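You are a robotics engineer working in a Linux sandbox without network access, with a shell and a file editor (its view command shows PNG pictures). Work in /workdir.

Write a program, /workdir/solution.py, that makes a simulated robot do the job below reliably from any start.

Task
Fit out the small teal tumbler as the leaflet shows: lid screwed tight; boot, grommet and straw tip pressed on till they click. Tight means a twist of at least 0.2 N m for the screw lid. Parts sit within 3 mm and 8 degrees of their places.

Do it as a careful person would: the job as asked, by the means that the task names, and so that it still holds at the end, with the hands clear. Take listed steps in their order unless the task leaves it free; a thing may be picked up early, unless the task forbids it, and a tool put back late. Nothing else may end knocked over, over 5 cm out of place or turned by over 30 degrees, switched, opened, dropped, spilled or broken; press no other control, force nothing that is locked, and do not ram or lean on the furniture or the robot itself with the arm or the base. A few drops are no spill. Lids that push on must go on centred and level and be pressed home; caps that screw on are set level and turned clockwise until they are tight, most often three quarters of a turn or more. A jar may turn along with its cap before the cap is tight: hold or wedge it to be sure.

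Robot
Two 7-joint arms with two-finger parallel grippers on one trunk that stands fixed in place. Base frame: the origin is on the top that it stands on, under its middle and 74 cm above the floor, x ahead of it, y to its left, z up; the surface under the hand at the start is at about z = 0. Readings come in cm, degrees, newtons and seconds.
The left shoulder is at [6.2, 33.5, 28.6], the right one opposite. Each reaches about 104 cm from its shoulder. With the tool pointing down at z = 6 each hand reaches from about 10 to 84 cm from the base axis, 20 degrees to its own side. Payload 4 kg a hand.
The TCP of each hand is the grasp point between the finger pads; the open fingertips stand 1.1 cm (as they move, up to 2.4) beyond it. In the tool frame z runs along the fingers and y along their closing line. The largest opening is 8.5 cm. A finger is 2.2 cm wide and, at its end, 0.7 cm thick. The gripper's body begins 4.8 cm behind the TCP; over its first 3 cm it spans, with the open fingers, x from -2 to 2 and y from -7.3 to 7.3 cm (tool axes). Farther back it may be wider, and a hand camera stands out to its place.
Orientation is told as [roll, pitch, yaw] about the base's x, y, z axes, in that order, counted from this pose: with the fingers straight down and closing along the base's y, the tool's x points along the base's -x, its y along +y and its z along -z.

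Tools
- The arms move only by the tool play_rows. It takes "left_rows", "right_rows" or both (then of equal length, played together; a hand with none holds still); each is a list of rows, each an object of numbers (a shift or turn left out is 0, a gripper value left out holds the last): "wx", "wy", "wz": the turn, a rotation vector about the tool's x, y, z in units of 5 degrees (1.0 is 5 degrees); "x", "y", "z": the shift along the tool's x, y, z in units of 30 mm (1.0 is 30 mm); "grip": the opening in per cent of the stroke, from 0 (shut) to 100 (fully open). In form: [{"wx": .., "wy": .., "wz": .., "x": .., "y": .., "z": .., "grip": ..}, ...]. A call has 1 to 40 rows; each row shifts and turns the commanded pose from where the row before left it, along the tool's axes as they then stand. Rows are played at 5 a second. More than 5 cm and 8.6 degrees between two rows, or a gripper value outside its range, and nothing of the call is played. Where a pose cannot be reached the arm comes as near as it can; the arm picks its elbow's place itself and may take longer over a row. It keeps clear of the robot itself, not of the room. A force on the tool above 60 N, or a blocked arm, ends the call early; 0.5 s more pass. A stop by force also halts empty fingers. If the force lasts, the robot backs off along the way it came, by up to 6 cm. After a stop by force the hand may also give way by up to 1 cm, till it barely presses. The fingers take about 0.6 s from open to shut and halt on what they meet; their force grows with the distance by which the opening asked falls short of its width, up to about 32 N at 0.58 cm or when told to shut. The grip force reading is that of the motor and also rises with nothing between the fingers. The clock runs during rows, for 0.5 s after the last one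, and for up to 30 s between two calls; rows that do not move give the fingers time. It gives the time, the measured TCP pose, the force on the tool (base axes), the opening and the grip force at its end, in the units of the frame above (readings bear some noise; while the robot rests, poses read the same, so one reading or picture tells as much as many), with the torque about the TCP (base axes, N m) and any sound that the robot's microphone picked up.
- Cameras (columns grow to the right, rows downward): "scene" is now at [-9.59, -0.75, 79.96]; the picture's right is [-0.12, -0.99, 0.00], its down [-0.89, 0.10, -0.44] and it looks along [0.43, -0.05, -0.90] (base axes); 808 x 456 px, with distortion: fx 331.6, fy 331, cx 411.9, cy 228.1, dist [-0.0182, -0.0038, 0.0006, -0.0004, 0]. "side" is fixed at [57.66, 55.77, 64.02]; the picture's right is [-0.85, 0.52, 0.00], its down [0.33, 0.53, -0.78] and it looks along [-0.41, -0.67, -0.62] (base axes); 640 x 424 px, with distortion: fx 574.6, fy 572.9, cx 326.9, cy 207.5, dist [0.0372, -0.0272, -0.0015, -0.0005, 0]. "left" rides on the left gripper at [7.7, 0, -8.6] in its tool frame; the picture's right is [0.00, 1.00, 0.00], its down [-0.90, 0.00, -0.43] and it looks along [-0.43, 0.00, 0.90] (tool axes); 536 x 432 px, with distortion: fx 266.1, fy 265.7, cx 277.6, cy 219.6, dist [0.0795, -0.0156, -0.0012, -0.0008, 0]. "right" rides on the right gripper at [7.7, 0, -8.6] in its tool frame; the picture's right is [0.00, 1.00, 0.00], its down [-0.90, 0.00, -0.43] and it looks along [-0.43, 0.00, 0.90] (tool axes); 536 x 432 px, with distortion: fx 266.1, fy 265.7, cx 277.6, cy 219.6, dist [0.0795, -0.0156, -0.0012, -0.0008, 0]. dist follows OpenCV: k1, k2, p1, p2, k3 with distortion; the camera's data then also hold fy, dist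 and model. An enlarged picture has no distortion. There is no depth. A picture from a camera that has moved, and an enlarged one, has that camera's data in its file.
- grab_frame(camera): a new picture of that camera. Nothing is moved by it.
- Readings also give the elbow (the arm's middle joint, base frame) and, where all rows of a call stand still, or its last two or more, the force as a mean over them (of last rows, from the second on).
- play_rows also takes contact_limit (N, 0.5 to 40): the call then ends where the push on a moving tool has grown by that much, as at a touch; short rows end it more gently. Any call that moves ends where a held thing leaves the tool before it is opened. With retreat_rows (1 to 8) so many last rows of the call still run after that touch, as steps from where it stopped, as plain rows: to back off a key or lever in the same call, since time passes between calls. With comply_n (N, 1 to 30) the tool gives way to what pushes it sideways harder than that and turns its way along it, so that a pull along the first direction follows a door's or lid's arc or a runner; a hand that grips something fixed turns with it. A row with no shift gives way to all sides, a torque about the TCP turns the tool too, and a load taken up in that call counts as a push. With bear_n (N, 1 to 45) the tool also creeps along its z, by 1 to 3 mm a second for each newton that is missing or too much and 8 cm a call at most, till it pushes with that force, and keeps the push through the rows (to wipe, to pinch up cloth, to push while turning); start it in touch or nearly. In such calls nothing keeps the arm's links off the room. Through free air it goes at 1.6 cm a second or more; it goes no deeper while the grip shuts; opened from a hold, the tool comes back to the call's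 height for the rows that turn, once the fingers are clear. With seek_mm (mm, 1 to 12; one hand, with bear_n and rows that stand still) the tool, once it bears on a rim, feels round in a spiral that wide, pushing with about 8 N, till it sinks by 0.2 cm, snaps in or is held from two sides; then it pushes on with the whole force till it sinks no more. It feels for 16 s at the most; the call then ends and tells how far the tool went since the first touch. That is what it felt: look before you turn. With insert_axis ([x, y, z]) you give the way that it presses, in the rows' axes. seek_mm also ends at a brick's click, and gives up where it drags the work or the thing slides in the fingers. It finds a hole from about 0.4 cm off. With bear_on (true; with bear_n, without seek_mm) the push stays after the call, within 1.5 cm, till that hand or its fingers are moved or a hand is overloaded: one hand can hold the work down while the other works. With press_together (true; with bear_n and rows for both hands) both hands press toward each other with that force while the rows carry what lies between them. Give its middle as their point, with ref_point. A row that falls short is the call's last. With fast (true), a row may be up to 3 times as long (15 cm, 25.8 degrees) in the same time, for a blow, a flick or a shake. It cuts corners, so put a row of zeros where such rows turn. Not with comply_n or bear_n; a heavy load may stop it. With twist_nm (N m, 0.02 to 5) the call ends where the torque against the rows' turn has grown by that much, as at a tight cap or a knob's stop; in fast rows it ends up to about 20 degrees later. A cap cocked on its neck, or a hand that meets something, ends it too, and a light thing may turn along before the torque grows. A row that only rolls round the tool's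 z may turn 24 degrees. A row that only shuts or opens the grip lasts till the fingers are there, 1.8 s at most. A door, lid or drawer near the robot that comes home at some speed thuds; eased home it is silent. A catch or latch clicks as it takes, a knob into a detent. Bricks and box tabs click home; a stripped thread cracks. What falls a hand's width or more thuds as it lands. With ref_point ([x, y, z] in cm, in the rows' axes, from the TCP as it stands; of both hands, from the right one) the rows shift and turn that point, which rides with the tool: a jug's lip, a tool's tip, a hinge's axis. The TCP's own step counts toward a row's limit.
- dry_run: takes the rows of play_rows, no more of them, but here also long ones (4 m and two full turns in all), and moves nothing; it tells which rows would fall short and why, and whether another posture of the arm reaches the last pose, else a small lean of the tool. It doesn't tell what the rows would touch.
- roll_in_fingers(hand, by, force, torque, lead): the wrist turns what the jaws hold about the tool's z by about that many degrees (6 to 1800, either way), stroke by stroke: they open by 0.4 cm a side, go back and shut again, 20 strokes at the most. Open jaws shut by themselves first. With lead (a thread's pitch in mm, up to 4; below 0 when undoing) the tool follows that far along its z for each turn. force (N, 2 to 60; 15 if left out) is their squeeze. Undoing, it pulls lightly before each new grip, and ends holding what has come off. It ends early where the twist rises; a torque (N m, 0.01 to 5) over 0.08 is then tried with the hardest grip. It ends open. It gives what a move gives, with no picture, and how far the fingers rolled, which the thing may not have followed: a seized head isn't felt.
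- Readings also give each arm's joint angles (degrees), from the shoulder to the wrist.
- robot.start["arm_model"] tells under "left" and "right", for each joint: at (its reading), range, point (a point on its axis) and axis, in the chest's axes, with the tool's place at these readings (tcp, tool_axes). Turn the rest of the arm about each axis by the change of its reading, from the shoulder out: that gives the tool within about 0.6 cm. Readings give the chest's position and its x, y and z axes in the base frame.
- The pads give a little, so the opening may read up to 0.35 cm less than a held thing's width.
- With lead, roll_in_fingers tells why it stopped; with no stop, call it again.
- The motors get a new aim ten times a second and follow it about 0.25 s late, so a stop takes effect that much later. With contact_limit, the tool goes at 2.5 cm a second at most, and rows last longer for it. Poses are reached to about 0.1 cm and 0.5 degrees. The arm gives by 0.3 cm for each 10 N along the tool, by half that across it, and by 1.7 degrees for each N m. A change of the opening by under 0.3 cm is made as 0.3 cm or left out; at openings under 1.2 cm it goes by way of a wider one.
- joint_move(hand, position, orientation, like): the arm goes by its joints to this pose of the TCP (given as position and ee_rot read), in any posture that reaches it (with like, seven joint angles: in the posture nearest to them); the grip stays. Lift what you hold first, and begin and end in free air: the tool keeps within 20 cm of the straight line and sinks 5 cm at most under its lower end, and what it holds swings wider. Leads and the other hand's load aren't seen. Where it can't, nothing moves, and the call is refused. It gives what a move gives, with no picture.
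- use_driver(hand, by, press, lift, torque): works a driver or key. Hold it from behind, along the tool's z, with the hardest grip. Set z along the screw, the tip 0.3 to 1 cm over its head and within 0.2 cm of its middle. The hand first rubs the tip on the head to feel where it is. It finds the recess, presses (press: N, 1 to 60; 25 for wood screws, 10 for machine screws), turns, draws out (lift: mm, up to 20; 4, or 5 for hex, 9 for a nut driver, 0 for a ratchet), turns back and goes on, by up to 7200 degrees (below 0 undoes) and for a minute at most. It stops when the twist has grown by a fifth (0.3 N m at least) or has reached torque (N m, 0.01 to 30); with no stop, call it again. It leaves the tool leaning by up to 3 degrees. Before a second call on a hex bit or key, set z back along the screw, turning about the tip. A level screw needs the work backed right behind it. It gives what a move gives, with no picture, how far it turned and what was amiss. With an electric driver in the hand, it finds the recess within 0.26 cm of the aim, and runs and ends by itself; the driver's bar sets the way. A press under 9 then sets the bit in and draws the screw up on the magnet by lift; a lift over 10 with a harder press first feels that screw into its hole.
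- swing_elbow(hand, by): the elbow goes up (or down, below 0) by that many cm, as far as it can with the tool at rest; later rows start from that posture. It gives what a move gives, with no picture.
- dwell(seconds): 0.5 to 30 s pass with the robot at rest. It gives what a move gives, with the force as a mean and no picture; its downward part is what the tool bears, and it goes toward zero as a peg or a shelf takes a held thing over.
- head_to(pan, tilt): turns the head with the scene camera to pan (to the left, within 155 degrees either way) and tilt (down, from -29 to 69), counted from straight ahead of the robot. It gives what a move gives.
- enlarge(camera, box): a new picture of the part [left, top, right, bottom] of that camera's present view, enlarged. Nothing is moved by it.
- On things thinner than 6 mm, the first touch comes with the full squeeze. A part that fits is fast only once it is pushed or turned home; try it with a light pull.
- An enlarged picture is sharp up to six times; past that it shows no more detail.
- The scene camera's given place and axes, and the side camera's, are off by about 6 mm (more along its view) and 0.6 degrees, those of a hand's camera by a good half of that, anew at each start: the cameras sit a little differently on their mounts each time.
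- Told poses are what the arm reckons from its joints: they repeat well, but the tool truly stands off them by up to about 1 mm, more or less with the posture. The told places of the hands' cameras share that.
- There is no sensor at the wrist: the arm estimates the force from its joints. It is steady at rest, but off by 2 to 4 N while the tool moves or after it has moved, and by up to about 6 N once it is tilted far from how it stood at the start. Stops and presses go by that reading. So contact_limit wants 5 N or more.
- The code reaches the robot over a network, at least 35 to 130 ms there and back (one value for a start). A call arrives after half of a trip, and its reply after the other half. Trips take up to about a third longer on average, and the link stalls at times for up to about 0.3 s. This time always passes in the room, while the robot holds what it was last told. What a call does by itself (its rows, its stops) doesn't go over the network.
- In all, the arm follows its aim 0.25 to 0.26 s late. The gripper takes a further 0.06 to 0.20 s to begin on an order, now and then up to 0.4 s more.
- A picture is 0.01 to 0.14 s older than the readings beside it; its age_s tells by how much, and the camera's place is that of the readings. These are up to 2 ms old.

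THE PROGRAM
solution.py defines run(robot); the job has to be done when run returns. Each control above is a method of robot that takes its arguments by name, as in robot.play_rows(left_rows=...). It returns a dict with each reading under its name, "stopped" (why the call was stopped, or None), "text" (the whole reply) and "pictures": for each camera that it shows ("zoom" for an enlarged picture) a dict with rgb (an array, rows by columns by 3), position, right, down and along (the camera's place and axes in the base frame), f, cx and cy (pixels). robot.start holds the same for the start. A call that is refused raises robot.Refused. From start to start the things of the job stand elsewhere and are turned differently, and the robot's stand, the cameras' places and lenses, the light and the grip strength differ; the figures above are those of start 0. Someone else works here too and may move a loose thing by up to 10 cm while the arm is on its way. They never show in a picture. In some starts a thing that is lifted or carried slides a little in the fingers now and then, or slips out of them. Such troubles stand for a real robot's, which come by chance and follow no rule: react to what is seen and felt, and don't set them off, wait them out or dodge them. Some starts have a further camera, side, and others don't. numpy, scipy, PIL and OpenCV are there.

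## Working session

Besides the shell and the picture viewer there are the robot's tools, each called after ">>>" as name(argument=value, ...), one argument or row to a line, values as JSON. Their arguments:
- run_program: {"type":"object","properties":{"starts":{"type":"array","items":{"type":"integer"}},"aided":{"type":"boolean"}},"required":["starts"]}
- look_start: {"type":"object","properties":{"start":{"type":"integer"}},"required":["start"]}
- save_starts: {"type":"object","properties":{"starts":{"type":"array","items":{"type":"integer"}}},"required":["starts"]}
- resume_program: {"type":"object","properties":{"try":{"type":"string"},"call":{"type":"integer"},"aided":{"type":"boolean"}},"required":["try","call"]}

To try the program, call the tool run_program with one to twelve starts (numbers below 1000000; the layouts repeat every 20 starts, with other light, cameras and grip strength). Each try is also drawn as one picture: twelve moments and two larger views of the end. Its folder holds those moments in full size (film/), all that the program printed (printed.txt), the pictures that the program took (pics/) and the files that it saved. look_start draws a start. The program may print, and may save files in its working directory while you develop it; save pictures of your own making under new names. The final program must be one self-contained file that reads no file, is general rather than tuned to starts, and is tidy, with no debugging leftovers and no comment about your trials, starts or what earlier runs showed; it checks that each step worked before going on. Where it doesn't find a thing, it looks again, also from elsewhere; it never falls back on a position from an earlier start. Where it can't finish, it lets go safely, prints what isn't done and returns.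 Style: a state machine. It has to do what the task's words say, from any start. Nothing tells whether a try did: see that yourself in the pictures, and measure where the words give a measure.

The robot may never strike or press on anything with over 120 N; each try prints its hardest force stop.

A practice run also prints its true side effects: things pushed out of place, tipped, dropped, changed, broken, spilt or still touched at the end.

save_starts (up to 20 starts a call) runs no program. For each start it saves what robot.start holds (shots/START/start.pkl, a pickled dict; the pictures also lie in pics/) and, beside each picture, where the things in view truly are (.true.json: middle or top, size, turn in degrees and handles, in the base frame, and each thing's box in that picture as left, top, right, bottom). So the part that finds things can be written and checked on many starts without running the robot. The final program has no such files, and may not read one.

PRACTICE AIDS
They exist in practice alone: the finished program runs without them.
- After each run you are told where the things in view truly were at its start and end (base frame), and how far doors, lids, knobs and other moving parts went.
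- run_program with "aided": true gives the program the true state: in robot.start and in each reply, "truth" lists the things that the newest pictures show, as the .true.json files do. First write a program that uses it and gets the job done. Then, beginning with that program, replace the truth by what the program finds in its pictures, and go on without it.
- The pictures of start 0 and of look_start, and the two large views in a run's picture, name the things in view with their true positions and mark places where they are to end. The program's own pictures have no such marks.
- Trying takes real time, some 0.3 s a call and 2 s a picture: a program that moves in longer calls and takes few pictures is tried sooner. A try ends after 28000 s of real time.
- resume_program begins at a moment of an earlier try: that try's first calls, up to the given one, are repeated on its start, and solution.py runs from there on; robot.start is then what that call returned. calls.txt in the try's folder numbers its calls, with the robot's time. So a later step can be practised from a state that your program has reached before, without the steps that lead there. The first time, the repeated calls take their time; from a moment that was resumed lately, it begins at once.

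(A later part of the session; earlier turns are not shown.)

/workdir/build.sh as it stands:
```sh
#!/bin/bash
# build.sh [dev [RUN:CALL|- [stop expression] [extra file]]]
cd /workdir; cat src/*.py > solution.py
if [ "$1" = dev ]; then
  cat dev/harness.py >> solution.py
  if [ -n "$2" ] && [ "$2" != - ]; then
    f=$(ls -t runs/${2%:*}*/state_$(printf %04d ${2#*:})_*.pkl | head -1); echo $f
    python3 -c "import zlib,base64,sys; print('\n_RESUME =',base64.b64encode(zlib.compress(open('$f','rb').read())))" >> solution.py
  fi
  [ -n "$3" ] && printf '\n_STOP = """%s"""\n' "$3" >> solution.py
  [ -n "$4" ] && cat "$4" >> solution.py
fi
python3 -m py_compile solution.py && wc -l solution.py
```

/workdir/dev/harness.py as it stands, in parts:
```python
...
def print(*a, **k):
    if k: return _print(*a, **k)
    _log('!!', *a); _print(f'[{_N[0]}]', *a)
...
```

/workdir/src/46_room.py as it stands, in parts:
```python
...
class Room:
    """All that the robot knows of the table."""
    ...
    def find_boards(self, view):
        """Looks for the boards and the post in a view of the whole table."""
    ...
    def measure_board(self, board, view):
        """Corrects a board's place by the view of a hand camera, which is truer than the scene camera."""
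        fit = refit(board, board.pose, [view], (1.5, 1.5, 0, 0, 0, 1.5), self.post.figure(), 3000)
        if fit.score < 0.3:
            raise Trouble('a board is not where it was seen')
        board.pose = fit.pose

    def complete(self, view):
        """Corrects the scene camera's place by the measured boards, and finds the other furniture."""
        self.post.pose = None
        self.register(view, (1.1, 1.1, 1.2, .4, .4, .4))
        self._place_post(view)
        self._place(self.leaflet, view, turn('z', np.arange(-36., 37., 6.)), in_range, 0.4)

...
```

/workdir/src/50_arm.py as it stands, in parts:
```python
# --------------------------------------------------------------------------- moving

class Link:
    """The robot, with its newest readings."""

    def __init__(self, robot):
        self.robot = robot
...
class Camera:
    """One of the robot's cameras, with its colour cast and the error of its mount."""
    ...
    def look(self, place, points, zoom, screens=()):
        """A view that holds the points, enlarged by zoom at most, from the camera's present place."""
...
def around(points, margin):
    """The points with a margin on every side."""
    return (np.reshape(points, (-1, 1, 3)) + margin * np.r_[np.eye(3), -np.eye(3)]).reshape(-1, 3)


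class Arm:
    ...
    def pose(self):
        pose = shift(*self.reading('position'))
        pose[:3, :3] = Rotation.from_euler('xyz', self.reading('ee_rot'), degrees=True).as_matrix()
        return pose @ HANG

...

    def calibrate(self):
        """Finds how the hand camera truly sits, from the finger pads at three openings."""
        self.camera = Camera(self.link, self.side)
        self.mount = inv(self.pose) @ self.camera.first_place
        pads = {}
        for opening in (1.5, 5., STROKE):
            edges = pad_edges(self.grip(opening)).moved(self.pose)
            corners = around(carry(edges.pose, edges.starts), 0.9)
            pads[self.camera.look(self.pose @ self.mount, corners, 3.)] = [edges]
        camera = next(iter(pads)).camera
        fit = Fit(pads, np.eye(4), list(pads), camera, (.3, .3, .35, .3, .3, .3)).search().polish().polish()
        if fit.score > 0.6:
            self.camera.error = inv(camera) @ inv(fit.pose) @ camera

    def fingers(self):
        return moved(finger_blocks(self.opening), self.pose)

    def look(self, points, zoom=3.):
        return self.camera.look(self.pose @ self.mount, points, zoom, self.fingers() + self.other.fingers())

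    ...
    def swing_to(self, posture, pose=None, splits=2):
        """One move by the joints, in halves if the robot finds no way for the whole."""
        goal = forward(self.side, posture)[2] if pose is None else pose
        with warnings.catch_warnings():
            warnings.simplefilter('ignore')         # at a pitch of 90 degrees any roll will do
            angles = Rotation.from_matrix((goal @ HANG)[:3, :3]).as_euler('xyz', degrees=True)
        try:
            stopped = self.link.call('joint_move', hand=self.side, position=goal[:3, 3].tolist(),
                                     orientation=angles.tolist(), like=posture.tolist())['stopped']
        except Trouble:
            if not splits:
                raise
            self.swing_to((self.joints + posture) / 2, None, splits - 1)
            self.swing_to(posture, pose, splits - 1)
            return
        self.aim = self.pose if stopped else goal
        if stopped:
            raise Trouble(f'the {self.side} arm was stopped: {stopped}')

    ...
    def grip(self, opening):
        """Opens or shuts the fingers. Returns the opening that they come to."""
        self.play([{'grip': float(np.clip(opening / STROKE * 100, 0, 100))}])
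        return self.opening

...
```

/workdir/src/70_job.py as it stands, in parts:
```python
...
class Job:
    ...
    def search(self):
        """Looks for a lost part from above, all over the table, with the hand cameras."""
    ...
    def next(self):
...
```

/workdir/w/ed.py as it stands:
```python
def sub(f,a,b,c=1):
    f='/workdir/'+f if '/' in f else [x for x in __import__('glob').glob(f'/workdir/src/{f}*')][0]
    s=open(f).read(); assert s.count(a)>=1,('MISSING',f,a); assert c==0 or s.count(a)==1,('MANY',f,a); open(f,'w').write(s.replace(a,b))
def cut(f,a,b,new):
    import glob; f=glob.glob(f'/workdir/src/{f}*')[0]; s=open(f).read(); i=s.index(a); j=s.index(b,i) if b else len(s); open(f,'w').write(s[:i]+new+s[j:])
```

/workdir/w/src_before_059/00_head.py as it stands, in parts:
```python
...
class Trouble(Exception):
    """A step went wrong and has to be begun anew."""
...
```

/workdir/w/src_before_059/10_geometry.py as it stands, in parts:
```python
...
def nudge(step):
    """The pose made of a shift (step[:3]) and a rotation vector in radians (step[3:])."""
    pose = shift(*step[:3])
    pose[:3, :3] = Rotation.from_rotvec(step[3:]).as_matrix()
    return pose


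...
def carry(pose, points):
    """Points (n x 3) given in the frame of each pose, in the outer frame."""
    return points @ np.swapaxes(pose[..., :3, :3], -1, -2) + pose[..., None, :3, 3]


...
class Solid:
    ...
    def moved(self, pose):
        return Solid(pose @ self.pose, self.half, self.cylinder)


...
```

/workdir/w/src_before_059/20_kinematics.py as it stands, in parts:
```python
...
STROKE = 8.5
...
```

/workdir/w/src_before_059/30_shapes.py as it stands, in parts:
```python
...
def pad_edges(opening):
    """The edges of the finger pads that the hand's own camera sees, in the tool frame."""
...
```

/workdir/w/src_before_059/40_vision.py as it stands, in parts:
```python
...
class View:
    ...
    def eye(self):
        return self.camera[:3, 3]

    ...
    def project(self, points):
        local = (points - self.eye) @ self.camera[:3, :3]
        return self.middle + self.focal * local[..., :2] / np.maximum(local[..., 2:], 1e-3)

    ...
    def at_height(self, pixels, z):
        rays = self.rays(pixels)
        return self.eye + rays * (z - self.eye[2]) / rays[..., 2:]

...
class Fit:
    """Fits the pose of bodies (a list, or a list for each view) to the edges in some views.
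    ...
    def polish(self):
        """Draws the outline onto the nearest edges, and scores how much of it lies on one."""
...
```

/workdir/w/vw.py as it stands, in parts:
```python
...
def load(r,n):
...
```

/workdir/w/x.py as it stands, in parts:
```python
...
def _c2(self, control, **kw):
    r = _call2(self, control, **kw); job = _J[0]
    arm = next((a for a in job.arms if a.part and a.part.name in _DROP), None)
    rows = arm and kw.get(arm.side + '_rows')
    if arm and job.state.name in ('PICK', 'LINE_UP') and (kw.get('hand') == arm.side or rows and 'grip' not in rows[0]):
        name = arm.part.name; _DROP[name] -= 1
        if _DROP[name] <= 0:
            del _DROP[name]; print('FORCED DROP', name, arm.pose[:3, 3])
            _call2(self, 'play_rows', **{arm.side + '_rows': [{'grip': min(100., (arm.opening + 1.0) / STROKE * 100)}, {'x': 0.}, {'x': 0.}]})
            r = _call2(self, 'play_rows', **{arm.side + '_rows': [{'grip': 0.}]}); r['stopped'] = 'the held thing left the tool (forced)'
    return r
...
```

```bash
cd /workdir; python3 - <<'P'
exec(open('w/ed.py').read())
cut('50','    def calibrate(self):','    def fingers(self):','''    def calibrate(self):
        """Finds how the hand camera truly sits, from the finger pads at three openings."""
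        camera = Camera(self.link, self.side)
        self.mount = inv(self.pose) @ camera.first_place
        pads = {}
        for opening in (1.5, 5., STROKE):
            edges = pad_edges(self.grip(opening)).moved(self.pose)
            corners = around(carry(edges.pose, edges.starts), 0.9)
            pads[camera.look(self.pose @ self.mount, corners, 3.)] = [edges]
        told = next(iter(pads)).camera
        fits = [Fit(pads, np.eye(4), list(pads), told, width * MOUNT_SLACK).search().polish().polish()
                for width in (1., 1.5, 2.5)]
        fit = max(fits, key=lambda fit: round(fit.score, 1))
        if fit.score < 0.5:
            raise Trouble(f'the {self.side} camera does not make out its fingers')
        camera.error = inv(told) @ inv(fit.pose) @ told
        self.camera = camera

''')
sub('50','''# --------------------------------------------------------------------------- moving

''','''# --------------------------------------------------------------------------- moving

MOUNT_SLACK = np.array([.3, .3, .5, .3, .3, .3])        # how far a hand camera may sit off its told place


''')
P
cat > w/cal2.py <<'P'
exec(open('w/vw.py').read())
rng=np.random.default_rng(0); import time
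runs=[os.path.basename(d) for d in sorted(glob.glob('runs/0[56]*')) if os.path.exists(d+'/log.txt') and open(d+'/log.txt').read(10)=='== prepare'][::4]
bad=0;N=0
for run in runs:
    ids=sorted(int(x[-8:-4]) for x in glob.glob(f'runs/{run}/view_*.pkl'))[:6]
    for side,ns in (('left',ids[:3]),('right',ids[3:])):
        pads={}
        for n in ns:
            v,room,D=load(run,n); v.screens=[]; p,o,h=D['tools'][side]; pads[v]=[pad_edges(o).moved(p)]
        def go():
            cam=next(iter(pads)).camera
            fits=[Fit(pads,np.eye(4),list(pads),cam,w*MOUNT_SLACK).search().polish().polish() for w in (1,1.5,2.5)]
            f=max(fits,key=lambda f:round(f.score,1)); return f,inv(f.pose)@cam,[round(x.score,2) for x in fits]
        f,true,_=go()
        for k in range(3):
            d=rng.normal(size=6); d*=4.8/norm(d)
            if k==0: d=rng.normal(size=6); d[2]=4.5*np.sign(d[2])
            e=nudge(d*np.r_[.21,.21,.42,np.radians([.25]*3)])
            for v in pads: v.camera=true@e
            g,cam,sc=go(); N+=1
            off=norm((cam-true)[:3,3])
            if g.score<f.score-.06 or off>.12: bad+=1; print(run,side,d,sc,round(f.score,2),round(off,3))
print(N,bad)
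P
time python3 w/cal2.py
```

```text
90 0
real	1m27.790s
user	2m15.785s
sys	0m0.529s
```

```bash
cd /workdir; cat > w/cal3.py <<'P'
exec(open('w/vw.py').read())
import time
part=int(sys.argv[1]); rng=np.random.default_rng(part)
runs={}
for d in sorted(glob.glob('runs/0[456]*')):
    if os.path.exists(d+'/log.txt') and open(d+'/log.txt').read(10)=='== prepare' and 'start716' not in d and len(glob.glob(d+'/view_*.pkl'))>10: runs[int(d.split('start')[1])%20]=os.path.basename(d)
bad=N=0
for lay in sorted(runs)[part::2]:
    run=runs[lay]; ids=sorted(int(x[-8:-4]) for x in glob.glob(f'runs/{run}/view_*.pkl'))
    whole,_,D=load(run,ids[6]); close=[load(run,n)[0] for n in ids[7:9]]
    def go(cam):
        room=Room(); whole.camera=cam.copy()
        room.find_boards(whole)
        for b,v in zip(sorted(room.boards,key=lambda b:-b.pose[1,3]),close): room.measure_board(b,v)
        room.complete(whole)
        return room,whole.camera.copy()
    room0,true=go(D['camera'])
    pts=np.array([(x,y,z) for x in (15,45) for y in (-35,35) for z in (0,15)],float); whole.camera=true; px=whole.project(pts)
    for k in range(4):
        d=rng.normal(size=6); d*=4.5/norm(d)
        if k<2: d=rng.normal(size=6); d[2]=4*(-1)**k
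        e=nudge(d*np.r_[.37,.37,.75,np.radians([.42]*3)]); N+=1
        try:
            room,cam=go(true@e)
            off=max(norm(whole.at_height(q,p[2])-p) for q,p in zip(px,pts)); fo=[norm((a.pose-b.pose)[:3,3]) for a,b in zip(room.fixtures,room0.fixtures)]
            if off>.7 or max(fo)>.7: bad+=1; print(run,d,round(off,2),np.array(fo),flush=True)
        except Trouble as t: bad+=1; print(run,d,t,flush=True)
print(N,bad)
P
export OMP_NUM_THREADS=1 OPENBLAS_NUM_THREADS=1; time (python3 w/cal3.py 0 > w/c0.txt 2>&1 & python3 w/cal3.py 1 > w/c1.txt 2>&1; wait); cat w/c0.txt w/c1.txt
```

```text
060_start660 [ 0.41  1.04 -4.    1.37 -0.67  0.35] 0.49 [1.89 0.   0.27 0.08]
054_start570 [-0.48  1.39  4.   -0.47 -1.94 -1.31] a board is not where it was seen
060_start676 [-0.15 -0.63 -4.    0.41 -0.26 -0.46] 0.27 [2.15 0.   0.1  0.1 ]
40 3
060_start663 [ 0.15  0.77 -2.78 -3.14  0.57 -1.32] 0.8 [0.  0.5 0.1 0.3]
058_start647 [ 0.03  0.01  4.    0.47 -1.03  0.67] 0.18 [2.07 0.   0.1  0.06]
058_start655 [ 0.45 -0.23  4.    0.62 -1.76 -1.03] 0.26 [2.09 0.   0.15 0.06]
060_start679 [-1.31 -0.5  -4.    0.61  0.07 -0.79] 0.14 [2.11 0.   0.07 0.03]
40 4
real	1m27.586s
user	2m48.598s
sys	0m4.115s
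```

```bash
cd /workdir; ./build.sh && python3 w/lint.py; cp solution.py w/final_064.py
```

```text
2564 solution.py
unused arg hides eye 253
unused arg outline eye 268
```

>>> run_program(
  starts=[716,740,741,742,743,744,745,746,747,748,749,750],
)

```text
start 716: the program ran to its end; ended at 706 s after 425 calls; force stops 0; side effects: none; picture: runs/064_start716/film.png
truly, at the start (base frame, cm): silicone boot middle [25.0, -3.6, 1.3], turned -81.0 degrees; ring handle middle [22.5, 20.0, 5.9], turned -117.0 degrees; seal ring middle [27.4, 28.6, 2.9], turned -117.0 degrees; drinking straw middle [33.2, -23.3, 9.1], turned -89.0 degrees; daisy topper middle [22.2, -19.0, 3.2], turned -89.0 degrees; small teal tumbler middle [33.3, 14.3, 4.6], turned -22.0 degrees; screw lid middle [34.2, -11.9, 2.8], turned 17.0 degrees; straw grommet middle [22.1, -13.5, 2.0], turned -89.0 degrees; straw tip middle [22.3, -24.5, 3.9], turned -89.0 degrees; tumbler leaflet middle [56.4, -4.3, 13.3], turned -92.0 degrees; lid parts board middle [28.2, -18.9, 1.7], turned -89.0 degrees; cup parts board middle [29.5, 20.6, 4.6], turned -117.0 degrees; mica tub middle [61.5, -62.0, 3.5], turned -74.0 degrees
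truly, at the end (base frame, cm): silicone boot middle [25.6, -3.4, 1.3], turned -133.0 degrees; ring handle middle [24.1, -3.6, 8.4], turned -172.0 degrees; seal ring middle [25.6, -3.4, 12.9], turned 149.0 degrees; drinking straw middle [25.6, -3.4, 10.1], turned -101.0 degrees; daisy topper middle [25.6, -3.4, 15.3], turned -50.0 degrees; small teal tumbler middle [25.6, -3.4, 6.8], turned -21.0 degrees; screw lid middle [25.6, -3.4, 12.8], turned -90.0 degrees; straw grommet middle [25.6, -3.4, 14.0], turned -91.0 degrees; straw tip middle [25.6, -3.3, 19.3], turned -135.0 degrees
The tumbler is fitted out.

start 740: the program ran to its end; ended at 671 s after 432 calls; force stops 0; side effects: none; picture: runs/064_start740/film.png
truly, at the start (base frame, cm): silicone boot middle [21.5, -1.5, 1.3], turned -82.0 degrees; ring handle middle [23.3, 15.6, 5.9], turned -69.0 degrees; seal ring middle [20.2, 25.0, 2.9], turned -69.0 degrees; drinking straw middle [32.9, -24.4, 9.1], turned -108.0 degrees; daisy topper middle [23.8, -16.8, 3.2], turned -108.0 degrees; small teal tumbler middle [35.5, 17.6, 4.6], turned -57.0 degrees; screw lid middle [32.1, -15.8, 2.8], turned -73.0 degrees; straw grommet middle [25.5, -11.6, 2.0], turned -108.0 degrees; straw tip middle [22.1, -22.1, 3.9], turned -108.0 degrees; tumbler leaflet middle [54.3, -0.3, 13.3], turned -91.0 degrees; cup parts board middle [27.6, 21.1, 4.6], turned -69.0 degrees; mica tub middle [61.5, -62.0, 3.5], turned -74.0 degrees; lid parts board middle [29.5, -18.6, 1.7], turned -108.0 degrees
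truly, at the end (base frame, cm): silicone boot middle [21.7, -1.2, 1.3], turned -124.0 degrees; ring handle middle [20.4, -1.6, 8.4], turned -163.0 degrees; seal ring middle [21.8, -1.3, 12.9], turned -96.0 degrees; drinking straw middle [21.8, -1.1, 10.1], turned -20.0 degrees; daisy topper middle [21.7, -1.2, 15.3], turned -103.0 degrees; small teal tumbler middle [21.7, -1.2, 6.8], turned -97.0 degrees; screw lid middle [21.7, -1.2, 12.8], turned 168.0 degrees; straw grommet middle [21.7, -1.2, 14.0], turned -109.0 degrees; straw tip middle [21.7, -1.3, 19.3], turned -75.0 degrees
The tumbler is fitted out.

start 741: the program ran to its end; ended at 688 s after 449 calls; force stops 0; side effects: none; picture: runs/064_start741/film.png
truly, at the start (base frame, cm): silicone boot middle [25.3, 5.5, 1.3], turned -111.0 degrees; ring handle middle [24.3, 23.9, 5.9], turned -94.0 degrees; seal ring middle [25.5, 33.8, 2.9], turned -94.0 degrees; drinking straw middle [29.7, -18.2, 9.1], turned -106.0 degrees; daisy topper middle [20.4, -10.9, 3.2], turned -106.0 degrees; small teal tumbler middle [38.4, 32.6, 4.6], turned -98.0 degrees; screw lid middle [28.3, -9.7, 2.8], turned -141.0 degrees; straw grommet middle [21.9, -5.6, 2.0], turned -106.0 degrees; straw tip middle [18.9, -16.2, 3.9], turned -106.0 degrees; tumbler leaflet middle [54.2, 3.2, 13.3], turned -92.0 degrees; cup parts board middle [30.5, 27.1, 4.6], turned -94.0 degrees; lid parts board middle [26.2, -12.5, 1.7], turned -106.0 degrees
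truly, at the end (base frame, cm): silicone boot middle [25.6, 5.2, 1.3], turned -156.0 degrees; ring handle middle [24.1, 4.9, 8.4], turned -165.0 degrees; seal ring middle [25.6, 5.2, 12.9], turned 161.0 degrees; drinking straw middle [25.6, 5.3, 10.1], turned -51.0 degrees; daisy topper middle [25.5, 5.2, 15.3], turned -166.0 degrees; small teal tumbler middle [25.6, 5.2, 6.8], turned 15.0 degrees; screw lid middle [25.6, 5.2, 12.8], turned 40.0 degrees; straw grommet middle [25.6, 5.2, 14.0], turned -73.0 degrees; straw tip middle [25.5, 5.2, 19.4], turned -54.0 degrees
The tumbler is fitted out.

start 742: the program ran to its end; ended at 764 s after 469 calls; force stops 0; side effects: none; picture: runs/064_start742/film.png
truly, at the start (base frame, cm): silicone boot middle [27.3, -13.4, 1.3], turned -86.0 degrees; ring handle middle [26.4, 9.2, 5.9], turned -98.0 degrees; seal ring middle [28.3, 19.0, 2.9], turned -98.0 degrees; drinking straw middle [39.5, -34.4, 9.1], turned -87.0 degrees; daisy topper middle [28.3, -30.6, 3.2], turned -87.0 degrees; small teal tumbler middle [40.0, 1.9, 4.6], turned -100.0 degrees; screw lid middle [36.7, -21.4, 2.8], turned -123.0 degrees; straw grommet middle [27.9, -25.1, 2.0], turned -87.0 degrees; straw tip middle [28.6, -36.1, 3.9], turned -87.0 degrees; tumbler leaflet middle [59.0, -11.0, 13.3], turned -90.0 degrees; lid parts board middle [34.2, -30.2, 1.7], turned -87.0 degrees; purple t-shirt middle [15.1, -79.0, 2.8], its own corners (two of the hem, then the upper outer ends) [[13.3, -85.3, 0.2], [22.0, -82.4, 0.2], [24.7, -79.4, 0.1], [6.9, -83.4, 0.1]], the middle of its top edge [17.2, -69.0, 0.2], 20% lying open; cup parts board middle [32.9, 12.0, 4.6], turned -98.0 degrees; mica tub middle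 [66.5, -72.0, 3.5], turned -74.0 degrees
truly, at the end (base frame, cm): silicone boot middle [27.7, -13.8, 1.3], turned -135.0 degrees; ring handle middle [26.3, -14.1, 8.4], turned -167.0 degrees; seal ring middle [27.7, -13.8, 12.9], turned -161.0 degrees; drinking straw middle [27.7, -13.8, 10.1], turned -31.0 degrees; daisy topper middle [27.8, -13.8, 15.3], turned -109.0 degrees; small teal tumbler middle [27.7, -13.8, 6.8], turned 157.0 degrees; screw lid middle [27.7, -13.8, 12.8], turned 55.0 degrees; straw grommet middle [27.7, -13.8, 14.0], turned -89.0 degrees; straw tip middle [27.8, -13.8, 19.4], turned -27.0 degrees
lid: it catches on the way in
The tumbler is fitted out.

start 743: the program ran to its end; ended at 811 s after 509 calls; force stops 0; side effects: none; picture: runs/064_start743/film.png
truly, at the start (base frame, cm): silicone boot middle [18.8, -4.2, 1.3], turned -89.0 degrees; ring handle middle [20.4, 12.2, 5.9], turned -86.0 degrees; seal ring middle [20.2, 22.1, 2.9], turned -86.0 degrees; drinking straw middle [28.6, -28.1, 9.1], turned -106.0 degrees; daisy topper middle [19.2, -20.8, 3.2], turned -106.0 degrees; small teal tumbler middle [35.3, 10.7, 4.6], turned -6.0 degrees; screw lid middle [36.0, -15.6, 2.2], turned -9.0 degrees; straw grommet middle [20.7, -15.5, 2.0], turned -106.0 degrees; straw tip middle [17.7, -26.1, 3.9], turned -106.0 degrees; tumbler leaflet middle [51.0, -2.0, 13.3], turned -92.0 degrees; cup parts board middle [26.1, 16.3, 4.6], turned -86.0 degrees; mica tub middle [56.5, -67.0, 3.5], turned -74.0 degrees; lid parts board middle [25.0, -22.5, 1.7], turned -106.0 degrees
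truly, at the end (base frame, cm): silicone boot middle [18.9, -4.6, 1.3], turned -138.0 degrees; ring handle middle [17.4, -4.9, 8.4], turned -169.0 degrees; seal ring middle [18.9, -4.6, 12.9], turned -116.0 degrees; drinking straw middle [18.9, -4.6, 10.1], turned -92.0 degrees; daisy topper middle [18.9, -4.6, 15.3], turned -170.0 degrees; small teal tumbler middle [18.9, -4.6, 6.8], turned 177.0 degrees; screw lid middle [18.9, -4.6, 12.8], turned -69.0 degrees; straw grommet middle [18.9, -4.6, 14.0], turned -89.0 degrees; straw tip middle [18.9, -4.6, 19.4], turned -151.0 degrees
daisy: the tumbler is not where it was
The tumbler is fitted out.

start 744: the program ran to its end; ended at 748 s after 462 calls; force stops 0; side effects: none; picture: runs/064_start744/film.png
truly, at the start (base frame, cm): silicone boot middle [24.0, -10.6, 1.3], turned -70.0 degrees; ring handle middle [23.5, 5.2, 5.9], turned -87.0 degrees; seal ring middle [23.5, 15.1, 2.9], turned -87.0 degrees; drinking straw middle [34.9, -33.8, 9.1], turned -85.0 degrees; daisy topper middle [23.6, -30.3, 3.2], turned -85.0 degrees; small teal tumbler middle [32.6, 11.7, 4.6], turned -78.0 degrees; screw lid middle [31.8, -19.7, 2.4], turned 68.0 degrees; straw grommet middle [25.7, -19.9, 0.8], turned -159.0 degrees; straw tip middle [24.0, -35.8, 3.9], turned -85.0 degrees; tumbler leaflet middle [53.2, -10.1, 13.3], turned -91.0 degrees; cup parts board middle [29.3, 9.1, 4.6], turned -87.0 degrees; lid parts board middle [29.6, -29.8, 1.7], turned -85.0 degrees
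truly, at the end (base frame, cm): silicone boot middle [24.5, -11.1, 1.3], turned -118.0 degrees; ring handle middle [23.1, -11.3, 8.4], turned -168.0 degrees; seal ring middle [24.6, -11.1, 12.9], turned -165.0 degrees; drinking straw middle [24.6, -11.0, 10.1], turned -66.0 degrees; daisy topper middle [24.5, -11.1, 15.3], turned -107.0 degrees; small teal tumbler middle [24.5, -11.1, 6.8], turned 178.0 degrees; screw lid middle [24.5, -11.1, 12.8], turned -146.0 degrees; straw grommet middle [24.5, -11.1, 14.0], turned -145.0 degrees; straw tip middle [24.6, -11.1, 19.3], turned -44.0 degrees
The tumbler is fitted out.

start 745: the program ran to its end; ended at 734 s after 457 calls; force stops 0; side effects: none; picture: runs/064_start745/film.png
truly, at the start (base frame, cm): silicone boot middle [23.6, -3.1, 1.3], turned -78.0 degrees; ring handle middle [22.9, 13.4, 5.9], turned -89.0 degrees; seal ring middle [23.1, 23.3, 2.9], turned -89.0 degrees; drinking straw middle [32.5, -26.0, 9.1], turned -98.0 degrees; daisy topper middle [22.2, -20.0, 3.2], turned -98.0 degrees; small teal tumbler middle [32.0, 22.1, 4.6], turned -40.0 degrees; screw lid middle [34.2, -13.4, 2.8], turned 58.0 degrees; straw grommet middle [23.0, -14.5, 2.0], turned -98.0 degrees; straw tip middle [21.4, -25.4, 3.9], turned -98.0 degrees; tumbler leaflet middle [53.7, -3.3, 13.3], turned -85.0 degrees; mica tub middle [61.5, -62.0, 3.5], turned -74.0 degrees; lid parts board middle [28.2, -20.8, 1.7], turned -98.0 degrees; cup parts board middle [28.8, 17.2, 4.6], turned -89.0 degrees
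truly, at the end (base frame, cm): silicone boot middle [23.5, -2.8, 1.3], turned -124.0 degrees; ring handle middle [22.0, -3.3, 8.4], turned -166.0 degrees; seal ring middle [23.5, -2.8, 12.9], turned -90.0 degrees; drinking straw middle [23.5, -2.7, 10.1], turned -2.0 degrees; daisy topper middle [23.4, -2.8, 15.3], turned -104.0 degrees; small teal tumbler middle [23.5, -2.8, 6.8], turned 60.0 degrees; screw lid middle [23.5, -2.8, 12.8], turned -48.0 degrees; straw grommet middle [23.5, -2.8, 14.0], turned -93.0 degrees; straw tip middle [23.5, -2.8, 19.3], turned -94.0 degrees
tumbler: it has moved
The tumbler is fitted out.

start 746: the program ran to its end; ended at 764 s after 454 calls; force stops 0; side effects: none; picture: runs/064_start746/film.png
truly, at the start (base frame, cm): silicone boot middle [21.7, -7.6, 1.3], turned -69.0 degrees; ring handle middle [23.1, 10.5, 5.9], turned -80.0 degrees; seal ring middle [21.8, 20.4, 2.9], turned -80.0 degrees; drinking straw middle [33.7, -30.0, 9.1], turned -89.0 degrees; daisy topper middle [22.6, -25.8, 3.2], turned -89.0 degrees; small teal tumbler middle [33.4, 12.0, 4.6], turned 23.0 degrees; screw lid middle [30.1, -22.4, 2.8], turned -62.0 degrees; straw grommet middle [22.5, -20.3, 2.0], turned -89.0 degrees; straw tip middle [22.7, -31.3, 3.9], turned -89.0 degrees; tumbler leaflet middle [52.8, -10.6, 13.3], turned -90.0 degrees; lid parts board middle [28.6, -25.6, 1.7], turned -89.0 degrees; mica tub middle [61.5, -67.0, 3.5], turned -74.0 degrees; cup parts board middle [28.4, 15.2, 4.6], turned -80.0 degrees
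truly, at the end (base frame, cm): silicone boot middle [21.7, -7.7, 1.3], turned -115.0 degrees; ring handle middle [20.3, -8.3, 8.4], turned -153.0 degrees; seal ring middle [21.7, -7.7, 12.9], turned -73.0 degrees; drinking straw middle [21.8, -7.7, 10.1], turned -13.0 degrees; daisy topper middle [21.7, -7.7, 15.3], turned -94.0 degrees; small teal tumbler middle [21.7, -7.7, 6.8], turned -178.0 degrees; screw lid middle [21.7, -7.7, 12.8], turned -171.0 degrees; straw grommet middle [21.7, -7.7, 14.0], turned -72.0 degrees; straw tip middle [21.8, -7.7, 19.3], turned -53.0 degrees
The tumbler is fitted out.

start 747: the program ran to its end; ended at 748 s after 465 calls; force stops 0; side effects: none; picture: runs/064_start747/film.png
truly, at the start (base frame, cm): silicone boot middle [21.5, -4.1, 1.3], turned -84.0 degrees; ring handle middle [23.2, 8.9, 5.9], turned -87.0 degrees; seal ring middle [23.2, 18.9, 2.9], turned -87.0 degrees; drinking straw middle [34.7, -29.7, 9.1], turned -88.0 degrees; daisy topper middle [23.5, -25.7, 3.2], turned -88.0 degrees; small teal tumbler middle [32.5, 17.9, 4.6], turned -16.0 degrees; screw lid middle [31.5, -20.5, 2.8], turned 105.0 degrees; straw grommet middle [23.3, -20.2, 2.0], turned -88.0 degrees; straw tip middle [23.7, -31.2, 3.9], turned -88.0 degrees; tumbler leaflet middle [54.4, -15.0, 13.3], turned -96.0 degrees; cup parts board middle [29.0, 12.9, 4.6], turned -87.0 degrees; lid parts board middle [29.5, -25.4, 1.7], turned -88.0 degrees; mica tub middle [61.5, -67.0, 3.5], turned -74.0 degrees
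truly, at the end (base frame, cm): silicone boot middle [21.4, -4.3, 1.3], turned -127.0 degrees; ring handle middle [19.9, -4.7, 8.4], turned -163.0 degrees; seal ring middle [21.3, -4.2, 12.9], turned -159.0 degrees; drinking straw middle [21.4, -4.2, 10.1], turned -84.0 degrees; daisy topper middle [21.4, -4.3, 15.3], turned -102.0 degrees; small teal tumbler middle [21.4, -4.3, 6.8], turned -13.0 degrees; screw lid middle [21.4, -4.3, 12.9], turned 41.0 degrees; straw grommet middle [21.4, -4.3, 14.0], turned -74.0 degrees; straw tip middle [21.4, -4.2, 19.4], turned -55.0 degrees
tumbler: it catches on the way in
tumbler: it catches on the way in
The tumbler is fitted out.

start 748: the program ran to its end; ended at 1030 s after 537 calls; force stops 0; side effects: none; picture: runs/064_start748/film.png
truly, at the start (base frame, cm): silicone boot middle [22.8, 0.7, 1.3], turned -91.0 degrees; ring handle middle [22.0, 18.0, 5.9], turned -97.0 degrees; seal ring middle [23.7, 27.8, 2.9], turned -97.0 degrees; drinking straw middle [31.3, -25.0, 9.1], turned -95.0 degrees; daisy topper middle [20.7, -19.6, 3.2], turned -95.0 degrees; small teal tumbler middle [37.3, 25.8, 4.6], turned -107.0 degrees; screw lid middle [33.7, -20.4, 2.8], turned 173.0 degrees; straw grommet middle [22.6, -9.8, 1.0], turned -62.0 degrees; straw tip middle [20.2, -25.1, 3.9], turned -95.0 degrees; tumbler leaflet middle [53.1, -4.5, 13.3], turned -88.0 degrees; mica tub middle [61.5, -62.0, 3.5], turned -74.0 degrees; cup parts board middle [28.4, 20.9, 4.6], turned -97.0 degrees; lid parts board middle [26.7, -20.1, 1.7], turned -95.0 degrees
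truly, at the end (base frame, cm): silicone boot middle [22.6, 0.8, 1.3], turned -136.0 degrees; ring handle middle [21.1, 0.5, 8.4], turned -165.0 degrees; seal ring middle [22.5, 0.8, 12.9], turned 154.0 degrees; drinking straw middle [22.5, 0.8, 10.1], turned -121.0 degrees; daisy topper middle [22.6, 0.8, 15.3], turned -165.0 degrees; small teal tumbler middle [22.6, 0.8, 6.8], turned 15.0 degrees; screw lid middle [22.6, 0.8, 12.8], turned -16.0 degrees; straw grommet middle [22.6, 0.8, 14.0], turned 59.0 degrees; straw tip middle [22.6, 0.8, 19.4], turned -45.0 degrees
lid: it has moved
daisy: it is not where it was seen
The tumbler is fitted out.

start 749: the program ran to its end; ended at 761 s after 462 calls; force stops 0; side effects: none; picture: runs/064_start749/film.png
truly, at the start (base frame, cm): silicone boot middle [26.7, -0.7, 1.3], turned -74.0 degrees; ring handle middle [26.1, 17.6, 5.9], turned -97.0 degrees; seal ring middle [27.8, 27.4, 2.9], turned -97.0 degrees; drinking straw middle [35.9, -26.9, 9.1], turned -101.0 degrees; daisy topper middle [25.9, -20.5, 3.2], turned -101.0 degrees; small teal tumbler middle [37.3, 16.2, 4.6], turned -46.0 degrees; screw lid middle [40.2, -20.8, 2.8], turned 122.0 degrees; straw grommet middle [26.9, -15.1, 2.0], turned -101.0 degrees; straw tip middle [24.9, -25.9, 3.9], turned -101.0 degrees; tumbler leaflet middle [61.5, 12.9, 13.3], turned -92.0 degrees; cup parts board middle [32.5, 20.5, 4.6], turned -97.0 degrees; mica tub middle [66.5, -62.0, 3.5], turned -74.0 degrees; lid parts board middle [31.8, -21.6, 1.7], turned -101.0 degrees
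truly, at the end (base frame, cm): silicone boot middle [27.3, -0.8, 1.3], turned -121.0 degrees; ring handle middle [25.8, -1.0, 8.4], turned -172.0 degrees; seal ring middle [27.3, -0.8, 12.9], turned -115.0 degrees; drinking straw middle [27.4, -0.7, 10.1], turned -108.0 degrees; daisy topper middle [27.3, -0.8, 15.3], turned -110.0 degrees; small teal tumbler middle [27.3, -0.8, 6.8], turned 179.0 degrees; screw lid middle [27.3, -0.8, 12.8], turned 104.0 degrees; straw grommet middle [27.3, -0.8, 14.0], turned -52.0 degrees; straw tip middle [27.2, -0.8, 19.4], turned -56.0 degrees
lid: it catches on the way in
The tumbler is fitted out.

start 750: the program ran to its end; ended at 522 s after 425 calls; force stops 2, the hardest at 66 N; side effects: none; picture: runs/064_start750/film.png
truly, at the start (base frame, cm): silicone boot middle [26.8, -1.9, 1.3], turned -110.0 degrees; ring handle middle [27.4, 15.8, 5.9], turned -73.0 degrees; seal ring middle [25.0, 25.5, 2.9], turned -73.0 degrees; drinking straw middle [34.9, -27.5, 9.1], turned -104.0 degrees; daisy topper middle [25.3, -20.5, 3.2], turned -104.0 degrees; small teal tumbler middle [34.8, 22.2, 4.6], turned -177.0 degrees; screw lid middle [35.1, -17.4, 2.8], turned 74.0 degrees; straw grommet middle [26.6, -15.1, 2.0], turned -104.0 degrees; straw tip middle [24.0, -25.8, 3.9], turned -104.0 degrees; tumbler leaflet middle [59.3, -9.8, 13.3], turned -83.0 degrees; lid parts board middle [31.1, -21.9, 1.7], turned -104.0 degrees; cup parts board middle [32.0, 21.1, 4.6], turned -73.0 degrees; mica tub middle [66.5, -62.0, 3.5], turned -75.0 degrees
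truly, at the end (base frame, cm): silicone boot middle [48.5, -13.0, 3.2], turned -151.0 degrees; ring handle middle [43.8, -7.4, 2.4], turned -150.0 degrees; seal ring middle [42.6, -2.6, 2.9], turned -178.0 degrees; drinking straw middle [34.9, -27.5, 9.1], turned -104.0 degrees; daisy topper middle [25.3, -20.5, 3.2], turned -104.0 degrees; small teal tumbler middle [45.8, -8.2, 3.1], turned -151.0 degrees; screw lid middle [42.6, -2.5, 3.0], turned 28.0 degrees; straw grommet middle [26.6, -15.1, 2.0], turned -104.0 degrees; straw tip middle [24.0, -25.8, 3.9], turned -104.0 degrees
seal: it catches on the way in
lid: it catches on the way in
lid: the tumbler is not where it was
lid: the tumbler is not seen standing
lid: the tumbler is not seen standing
lid: the tumbler is not seen standing
lid: the tumbler is not seen standing
lid: the tumbler is not seen standing
lid: the tumbler is not seen standing
lid: the tumbler is not seen standing
lid: the tumbler is not seen standing
lid: the tumbler is not seen standing
lid: the tumbler is not seen standing
lid: the tumbler is not seen standing
lid: the tumbler is not seen standing
lid: the tumbler is not seen standing
lid: the tumbler is not seen standing
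lid: the tumbler is not seen standing
lid: the tumbler is not seen standing
lid: the tumbler is not seen standing
lid: the tumbler is not seen standing
lid: the tumbler is not seen standing
lid: the tumbler is not seen standing
lid: the tumbler is not seen standing
lid: the tumbler is not seen standing
lid: the tumbler is not seen standing
Not done: lid, grommet, straw, daisy, tip
```

View /workdir/runs/064_start750/film.png

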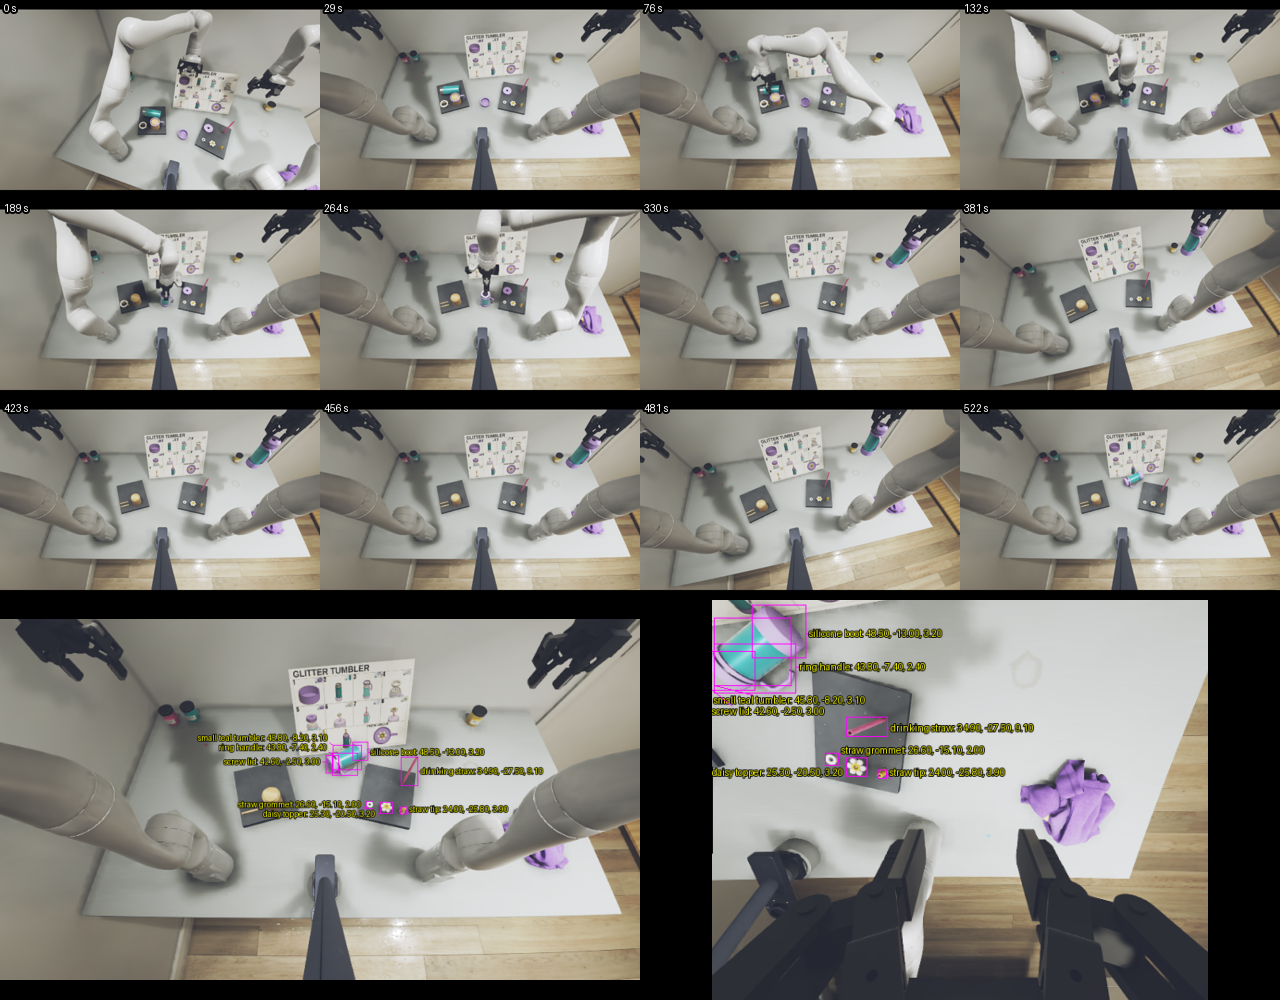

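```bash
cd /workdir; cat w/zp.py; sed -n 195,290p runs/064_start750/calls.txt | tr '\n' ';' | sed 's/ s / /g; s/play_rows/P/g; s/joint_move/J/g; s/enlarge/E/g'; ./build.sh dev - "self.part.name=='grommet' or self.part.troubles>3"
```

```text
"""zp.py cols W RUN from to [skip scene]: zoom pictures of a try by call number"""
import sys, glob, json, cv2, numpy as np
cols, W, run, a, b = int(sys.argv[1]), int(sys.argv[2]), sys.argv[3], int(sys.argv[4]), int(sys.argv[5])
d = sorted(glob.glob(f'/workdir/runs/{run}*'))[0]
calls = [int(l.split()[0]) for l in open(d + '/calls.txt') if 'enlarge' in l]
pics = sorted(glob.glob(d + '/pics/*_zoom.png'), key=lambda f: int(f.split('/')[-1].split('_')[0]))
ims = []
for c, p in zip(calls, pics):
    if not a <= c <= b: continue
    j = json.load(open(p[:-3] + 'json'))
    if len(sys.argv) > 6 and j['position'][2] > 42: continue
    im = cv2.imread(p); H = int(W * .8); s = min(W / im.shape[1], H / im.shape[0]); im = cv2.resize(im, None, fx=s, fy=s, interpolation=cv2.INTER_AREA)
    o = np.zeros((H, W, 3), np.uint8); o[:im.shape[0], :im.shape[1]] = im[:H, :W]
    cv2.putText(o, f"{c} {np.round(j['position']).astype(int).tolist()}", (3, 14), 0, .45, (0, 0, 255), 1); ims.append(o)
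while len(ims) % cols: ims.append(np.zeros_like(ims[0]))
cv2.imwrite('/workdir/w/m.png', np.vstack([np.hstack(ims[i:i + cols]) for i in range(0, len(ims), cols)])); print(len(ims))
195 296.4 E;196 297.3 P;197 298.1 P;198 300.5 J;199 303.1 J;200 305.4 J;201 306.6 head_to;202 306.7 grab_frame;203 306.9 E;204 307.1 E;205 307.3 E;206 307.4 E;207 307.7 E;208 312.3 P;209 313.1 P;210 314.5 head_to;211 314.6 grab_frame;212 314.7 E;213 315.0 E;214 315.1 E;215 315.3 E;216 315.5 E;217 320.2 P;218 321.0 P;219 322.2 head_to;220 322.3 grab_frame;221 322.4 E;222 322.7 E;223 322.9 E;224 323.0 E;225 323.2 E;226 328.4 P;227 329.2 P;228 330.3 head_to;229 330.4 grab_frame;230 330.5 E;231 330.8 E;232 330.9 E;233 331.1 E;234 331.3 E;235 336.6 P;236 337.4 P;237 338.7 head_to;238 338.8 grab_frame;239 338.9 E;240 339.2 E;241 339.4 E;242 339.5 E;243 339.7 E;244 344.8 P;245 345.6 P;246 347.0 head_to;247 347.1 grab_frame;248 347.2 E;249 347.5 E;250 347.6 E;251 347.8 E;252 348.0 E;253 353.0 P;254 353.8 P;255 355.0 head_to;256 355.1 grab_frame;257 355.2 E;258 355.6 E;259 355.7 E;260 355.9 E;261 356.1 E;262 361.8 P;263 362.8 P;264 363.9 head_to;265 364.0 grab_frame;266 364.1 E;267 364.4 E;268 364.6 E;269 364.8 E;270 365.0 E;271 370.4 P;272 371.2 P;273 372.4 head_to;274 372.6 grab_frame;275 372.7 E;276 373.0 E;277 373.1 E;278 373.3 E;279 373.5 E;280 378.7 P;281 379.5 P;282 380.9 head_to;283 381.0 grab_frame;284 381.1 E;285 381.4 E;286 381.6 E;287 381.8 E;288 382.0 E;289 387.4 P;290 388.2 P;2690 solution.py
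```

>>> run_program(
  starts=[750,742,749],
  aided=true,
)

```text
start 750: the program ran to its end; ended at 168 s after 108 calls; force stops 0; side effects: kt cup is still touched; picture: runs/065_start750/film.png
truly, at the start (base frame, cm): silicone boot middle [26.8, -1.9, 1.3], turned -110.0 degrees; ring handle middle [27.4, 15.8, 5.9], turned -73.0 degrees; seal ring middle [25.0, 25.5, 2.9], turned -73.0 degrees; drinking straw middle [34.9, -27.5, 9.1], turned -104.0 degrees; daisy topper middle [25.3, -20.5, 3.2], turned -104.0 degrees; small teal tumbler middle [34.8, 22.2, 4.6], turned -177.0 degrees; screw lid middle [35.1, -17.4, 2.8], turned 74.0 degrees; straw grommet middle [26.6, -15.1, 2.0], turned -104.0 degrees; straw tip middle [24.0, -25.8, 3.9], turned -104.0 degrees; tumbler leaflet middle [59.3, -9.8, 13.3], turned -83.0 degrees; lid parts board middle [31.1, -21.9, 1.7], turned -104.0 degrees; cup parts board middle [32.0, 21.1, 4.6], turned -73.0 degrees; mica tub middle [66.5, -62.0, 3.5], turned -75.0 degrees
truly, at the end (base frame, cm): silicone boot middle [27.3, -1.9, 1.3], turned -110.0 degrees; ring handle middle [27.4, 15.8, 5.9], turned -73.0 degrees; seal ring middle [25.0, 25.5, 2.9], turned -73.0 degrees; drinking straw middle [34.9, -27.5, 9.1], turned -104.0 degrees; daisy topper middle [25.3, -20.5, 3.2], turned -104.0 degrees; small teal tumbler middle [27.3, -1.9, 10.7], turned 180.0 degrees; screw lid middle [35.1, -17.4, 2.8], turned 74.0 degrees; straw grommet middle [26.6, -15.1, 2.0], turned -104.0 degrees; straw tip middle [24.0, -25.8, 3.9], turned -104.0 degrees; lid parts board middle [31.1, -21.9, 1.7], turned -104.0 degrees; cup parts board middle [32.0, 21.1, 4.6], turned -73.0 degrees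; tumbler leaflet middle [59.3, -9.8, 13.3], turned -83.0 degrees
[72] tumbler: it catches on the way in
[83] tumbler: it catches on the way in
[95] tumbler: it catches on the way in
[107] tumbler: it catches on the way in
[108] Not done: tumbler, handle, seal, lid, grommet, straw, daisy, tip
cpu 26

start 742: the program ran to its end; ended at 436 s after 257 calls; force stops 0; side effects: none; picture: runs/065_start742/film.png
truly, at the start (base frame, cm): silicone boot middle [27.3, -13.4, 1.3], turned -86.0 degrees; ring handle middle [26.4, 9.2, 5.9], turned -98.0 degrees; seal ring middle [28.3, 19.0, 2.9], turned -98.0 degrees; drinking straw middle [39.5, -34.4, 9.1], turned -87.0 degrees; daisy topper middle [28.3, -30.6, 3.2], turned -87.0 degrees; small teal tumbler middle [40.0, 1.9, 4.6], turned -100.0 degrees; screw lid middle [36.7, -21.4, 2.8], turned -123.0 degrees; straw grommet middle [27.9, -25.1, 2.0], turned -87.0 degrees; straw tip middle [28.6, -36.1, 3.9], turned -87.0 degrees; tumbler leaflet middle [59.0, -11.0, 13.3], turned -90.0 degrees; lid parts board middle [34.2, -30.2, 1.7], turned -87.0 degrees; purple t-shirt middle [15.1, -79.0, 2.8], its own corners (two of the hem, then the upper outer ends) [[13.3, -85.3, 0.2], [22.0, -82.4, 0.2], [24.7, -79.4, 0.1], [6.9, -83.4, 0.1]], the middle of its top edge [17.2, -69.0, 0.2], 20% lying open; cup parts board middle [32.9, 12.0, 4.6], turned -98.0 degrees; mica tub middle [66.5, -72.0, 3.5], turned -74.0 degrees
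truly, at the end (base frame, cm): silicone boot middle [27.6, -13.5, 1.3], turned -134.0 degrees; ring handle middle [26.2, -13.9, 8.4], turned -167.0 degrees; seal ring middle [27.6, -13.5, 12.9], turned -159.0 degrees; drinking straw middle [39.5, -34.4, 9.1], turned -87.0 degrees; daisy topper middle [28.3, -30.6, 3.2], turned -87.0 degrees; small teal tumbler middle [27.6, -13.5, 6.8], turned -84.0 degrees; screw lid middle [27.6, -13.5, 12.8], turned 86.0 degrees; straw grommet middle [27.9, -25.1, 2.0], turned -87.0 degrees; straw tip middle [28.6, -36.1, 3.9], turned -87.0 degrees; lid parts board middle [34.2, -30.2, 1.7], turned -87.0 degrees; cup parts board middle [32.9, 12.0, 4.6], turned -98.0 degrees; tumbler leaflet middle [59.0, -11.0, 13.3], turned -90.0 degrees
[257] Not done: grommet, straw, daisy, tip
cpu 47

start 749: the program ran to its end; ended at 445 s after 262 calls; force stops 0; side effects: none; picture: runs/065_start749/film.png
truly, at the start (base frame, cm): silicone boot middle [26.7, -0.7, 1.3], turned -74.0 degrees; ring handle middle [26.1, 17.6, 5.9], turned -97.0 degrees; seal ring middle [27.8, 27.4, 2.9], turned -97.0 degrees; drinking straw middle [35.9, -26.9, 9.1], turned -101.0 degrees; daisy topper middle [25.9, -20.5, 3.2], turned -101.0 degrees; small teal tumbler middle [37.3, 16.2, 4.6], turned -46.0 degrees; screw lid middle [40.2, -20.8, 2.8], turned 122.0 degrees; straw grommet middle [26.9, -15.1, 2.0], turned -101.0 degrees; straw tip middle [24.9, -25.9, 3.9], turned -101.0 degrees; tumbler leaflet middle [61.5, 12.9, 13.3], turned -92.0 degrees; cup parts board middle [32.5, 20.5, 4.6], turned -97.0 degrees; mica tub middle [66.5, -62.0, 3.5], turned -74.0 degrees; lid parts board middle [31.8, -21.6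, 1.7], turned -101.0 degrees
truly, at the end (base frame, cm): silicone boot middle [27.1, -0.7, 1.3], turned -121.0 degrees; ring handle middle [25.7, -1.1, 8.4], turned -166.0 degrees; seal ring middle [27.1, -0.7, 12.9], turned -108.0 degrees; drinking straw middle [35.9, -26.9, 9.1], turned -101.0 degrees; daisy topper middle [25.9, -20.5, 3.2], turned -101.0 degrees; small teal tumbler middle [27.1, -0.7, 6.8], turned -76.0 degrees; screw lid middle [27.1, -0.7, 12.8], turned 2.0 degrees; straw grommet middle [26.9, -15.1, 2.0], turned -101.0 degrees; straw tip middle [24.9, -25.9, 3.9], turned -101.0 degrees; cup parts board middle [32.5, 20.5, 4.6], turned -97.0 degrees; lid parts board middle [31.8, -21.6, 1.7], turned -101.0 degrees; tumbler leaflet middle [61.5, 12.9, 13.3], turned -92.0 degrees
[148] seal: it catches on the way in
[262] Not done: grommet, straw, daisy, tip
cpu 46
```

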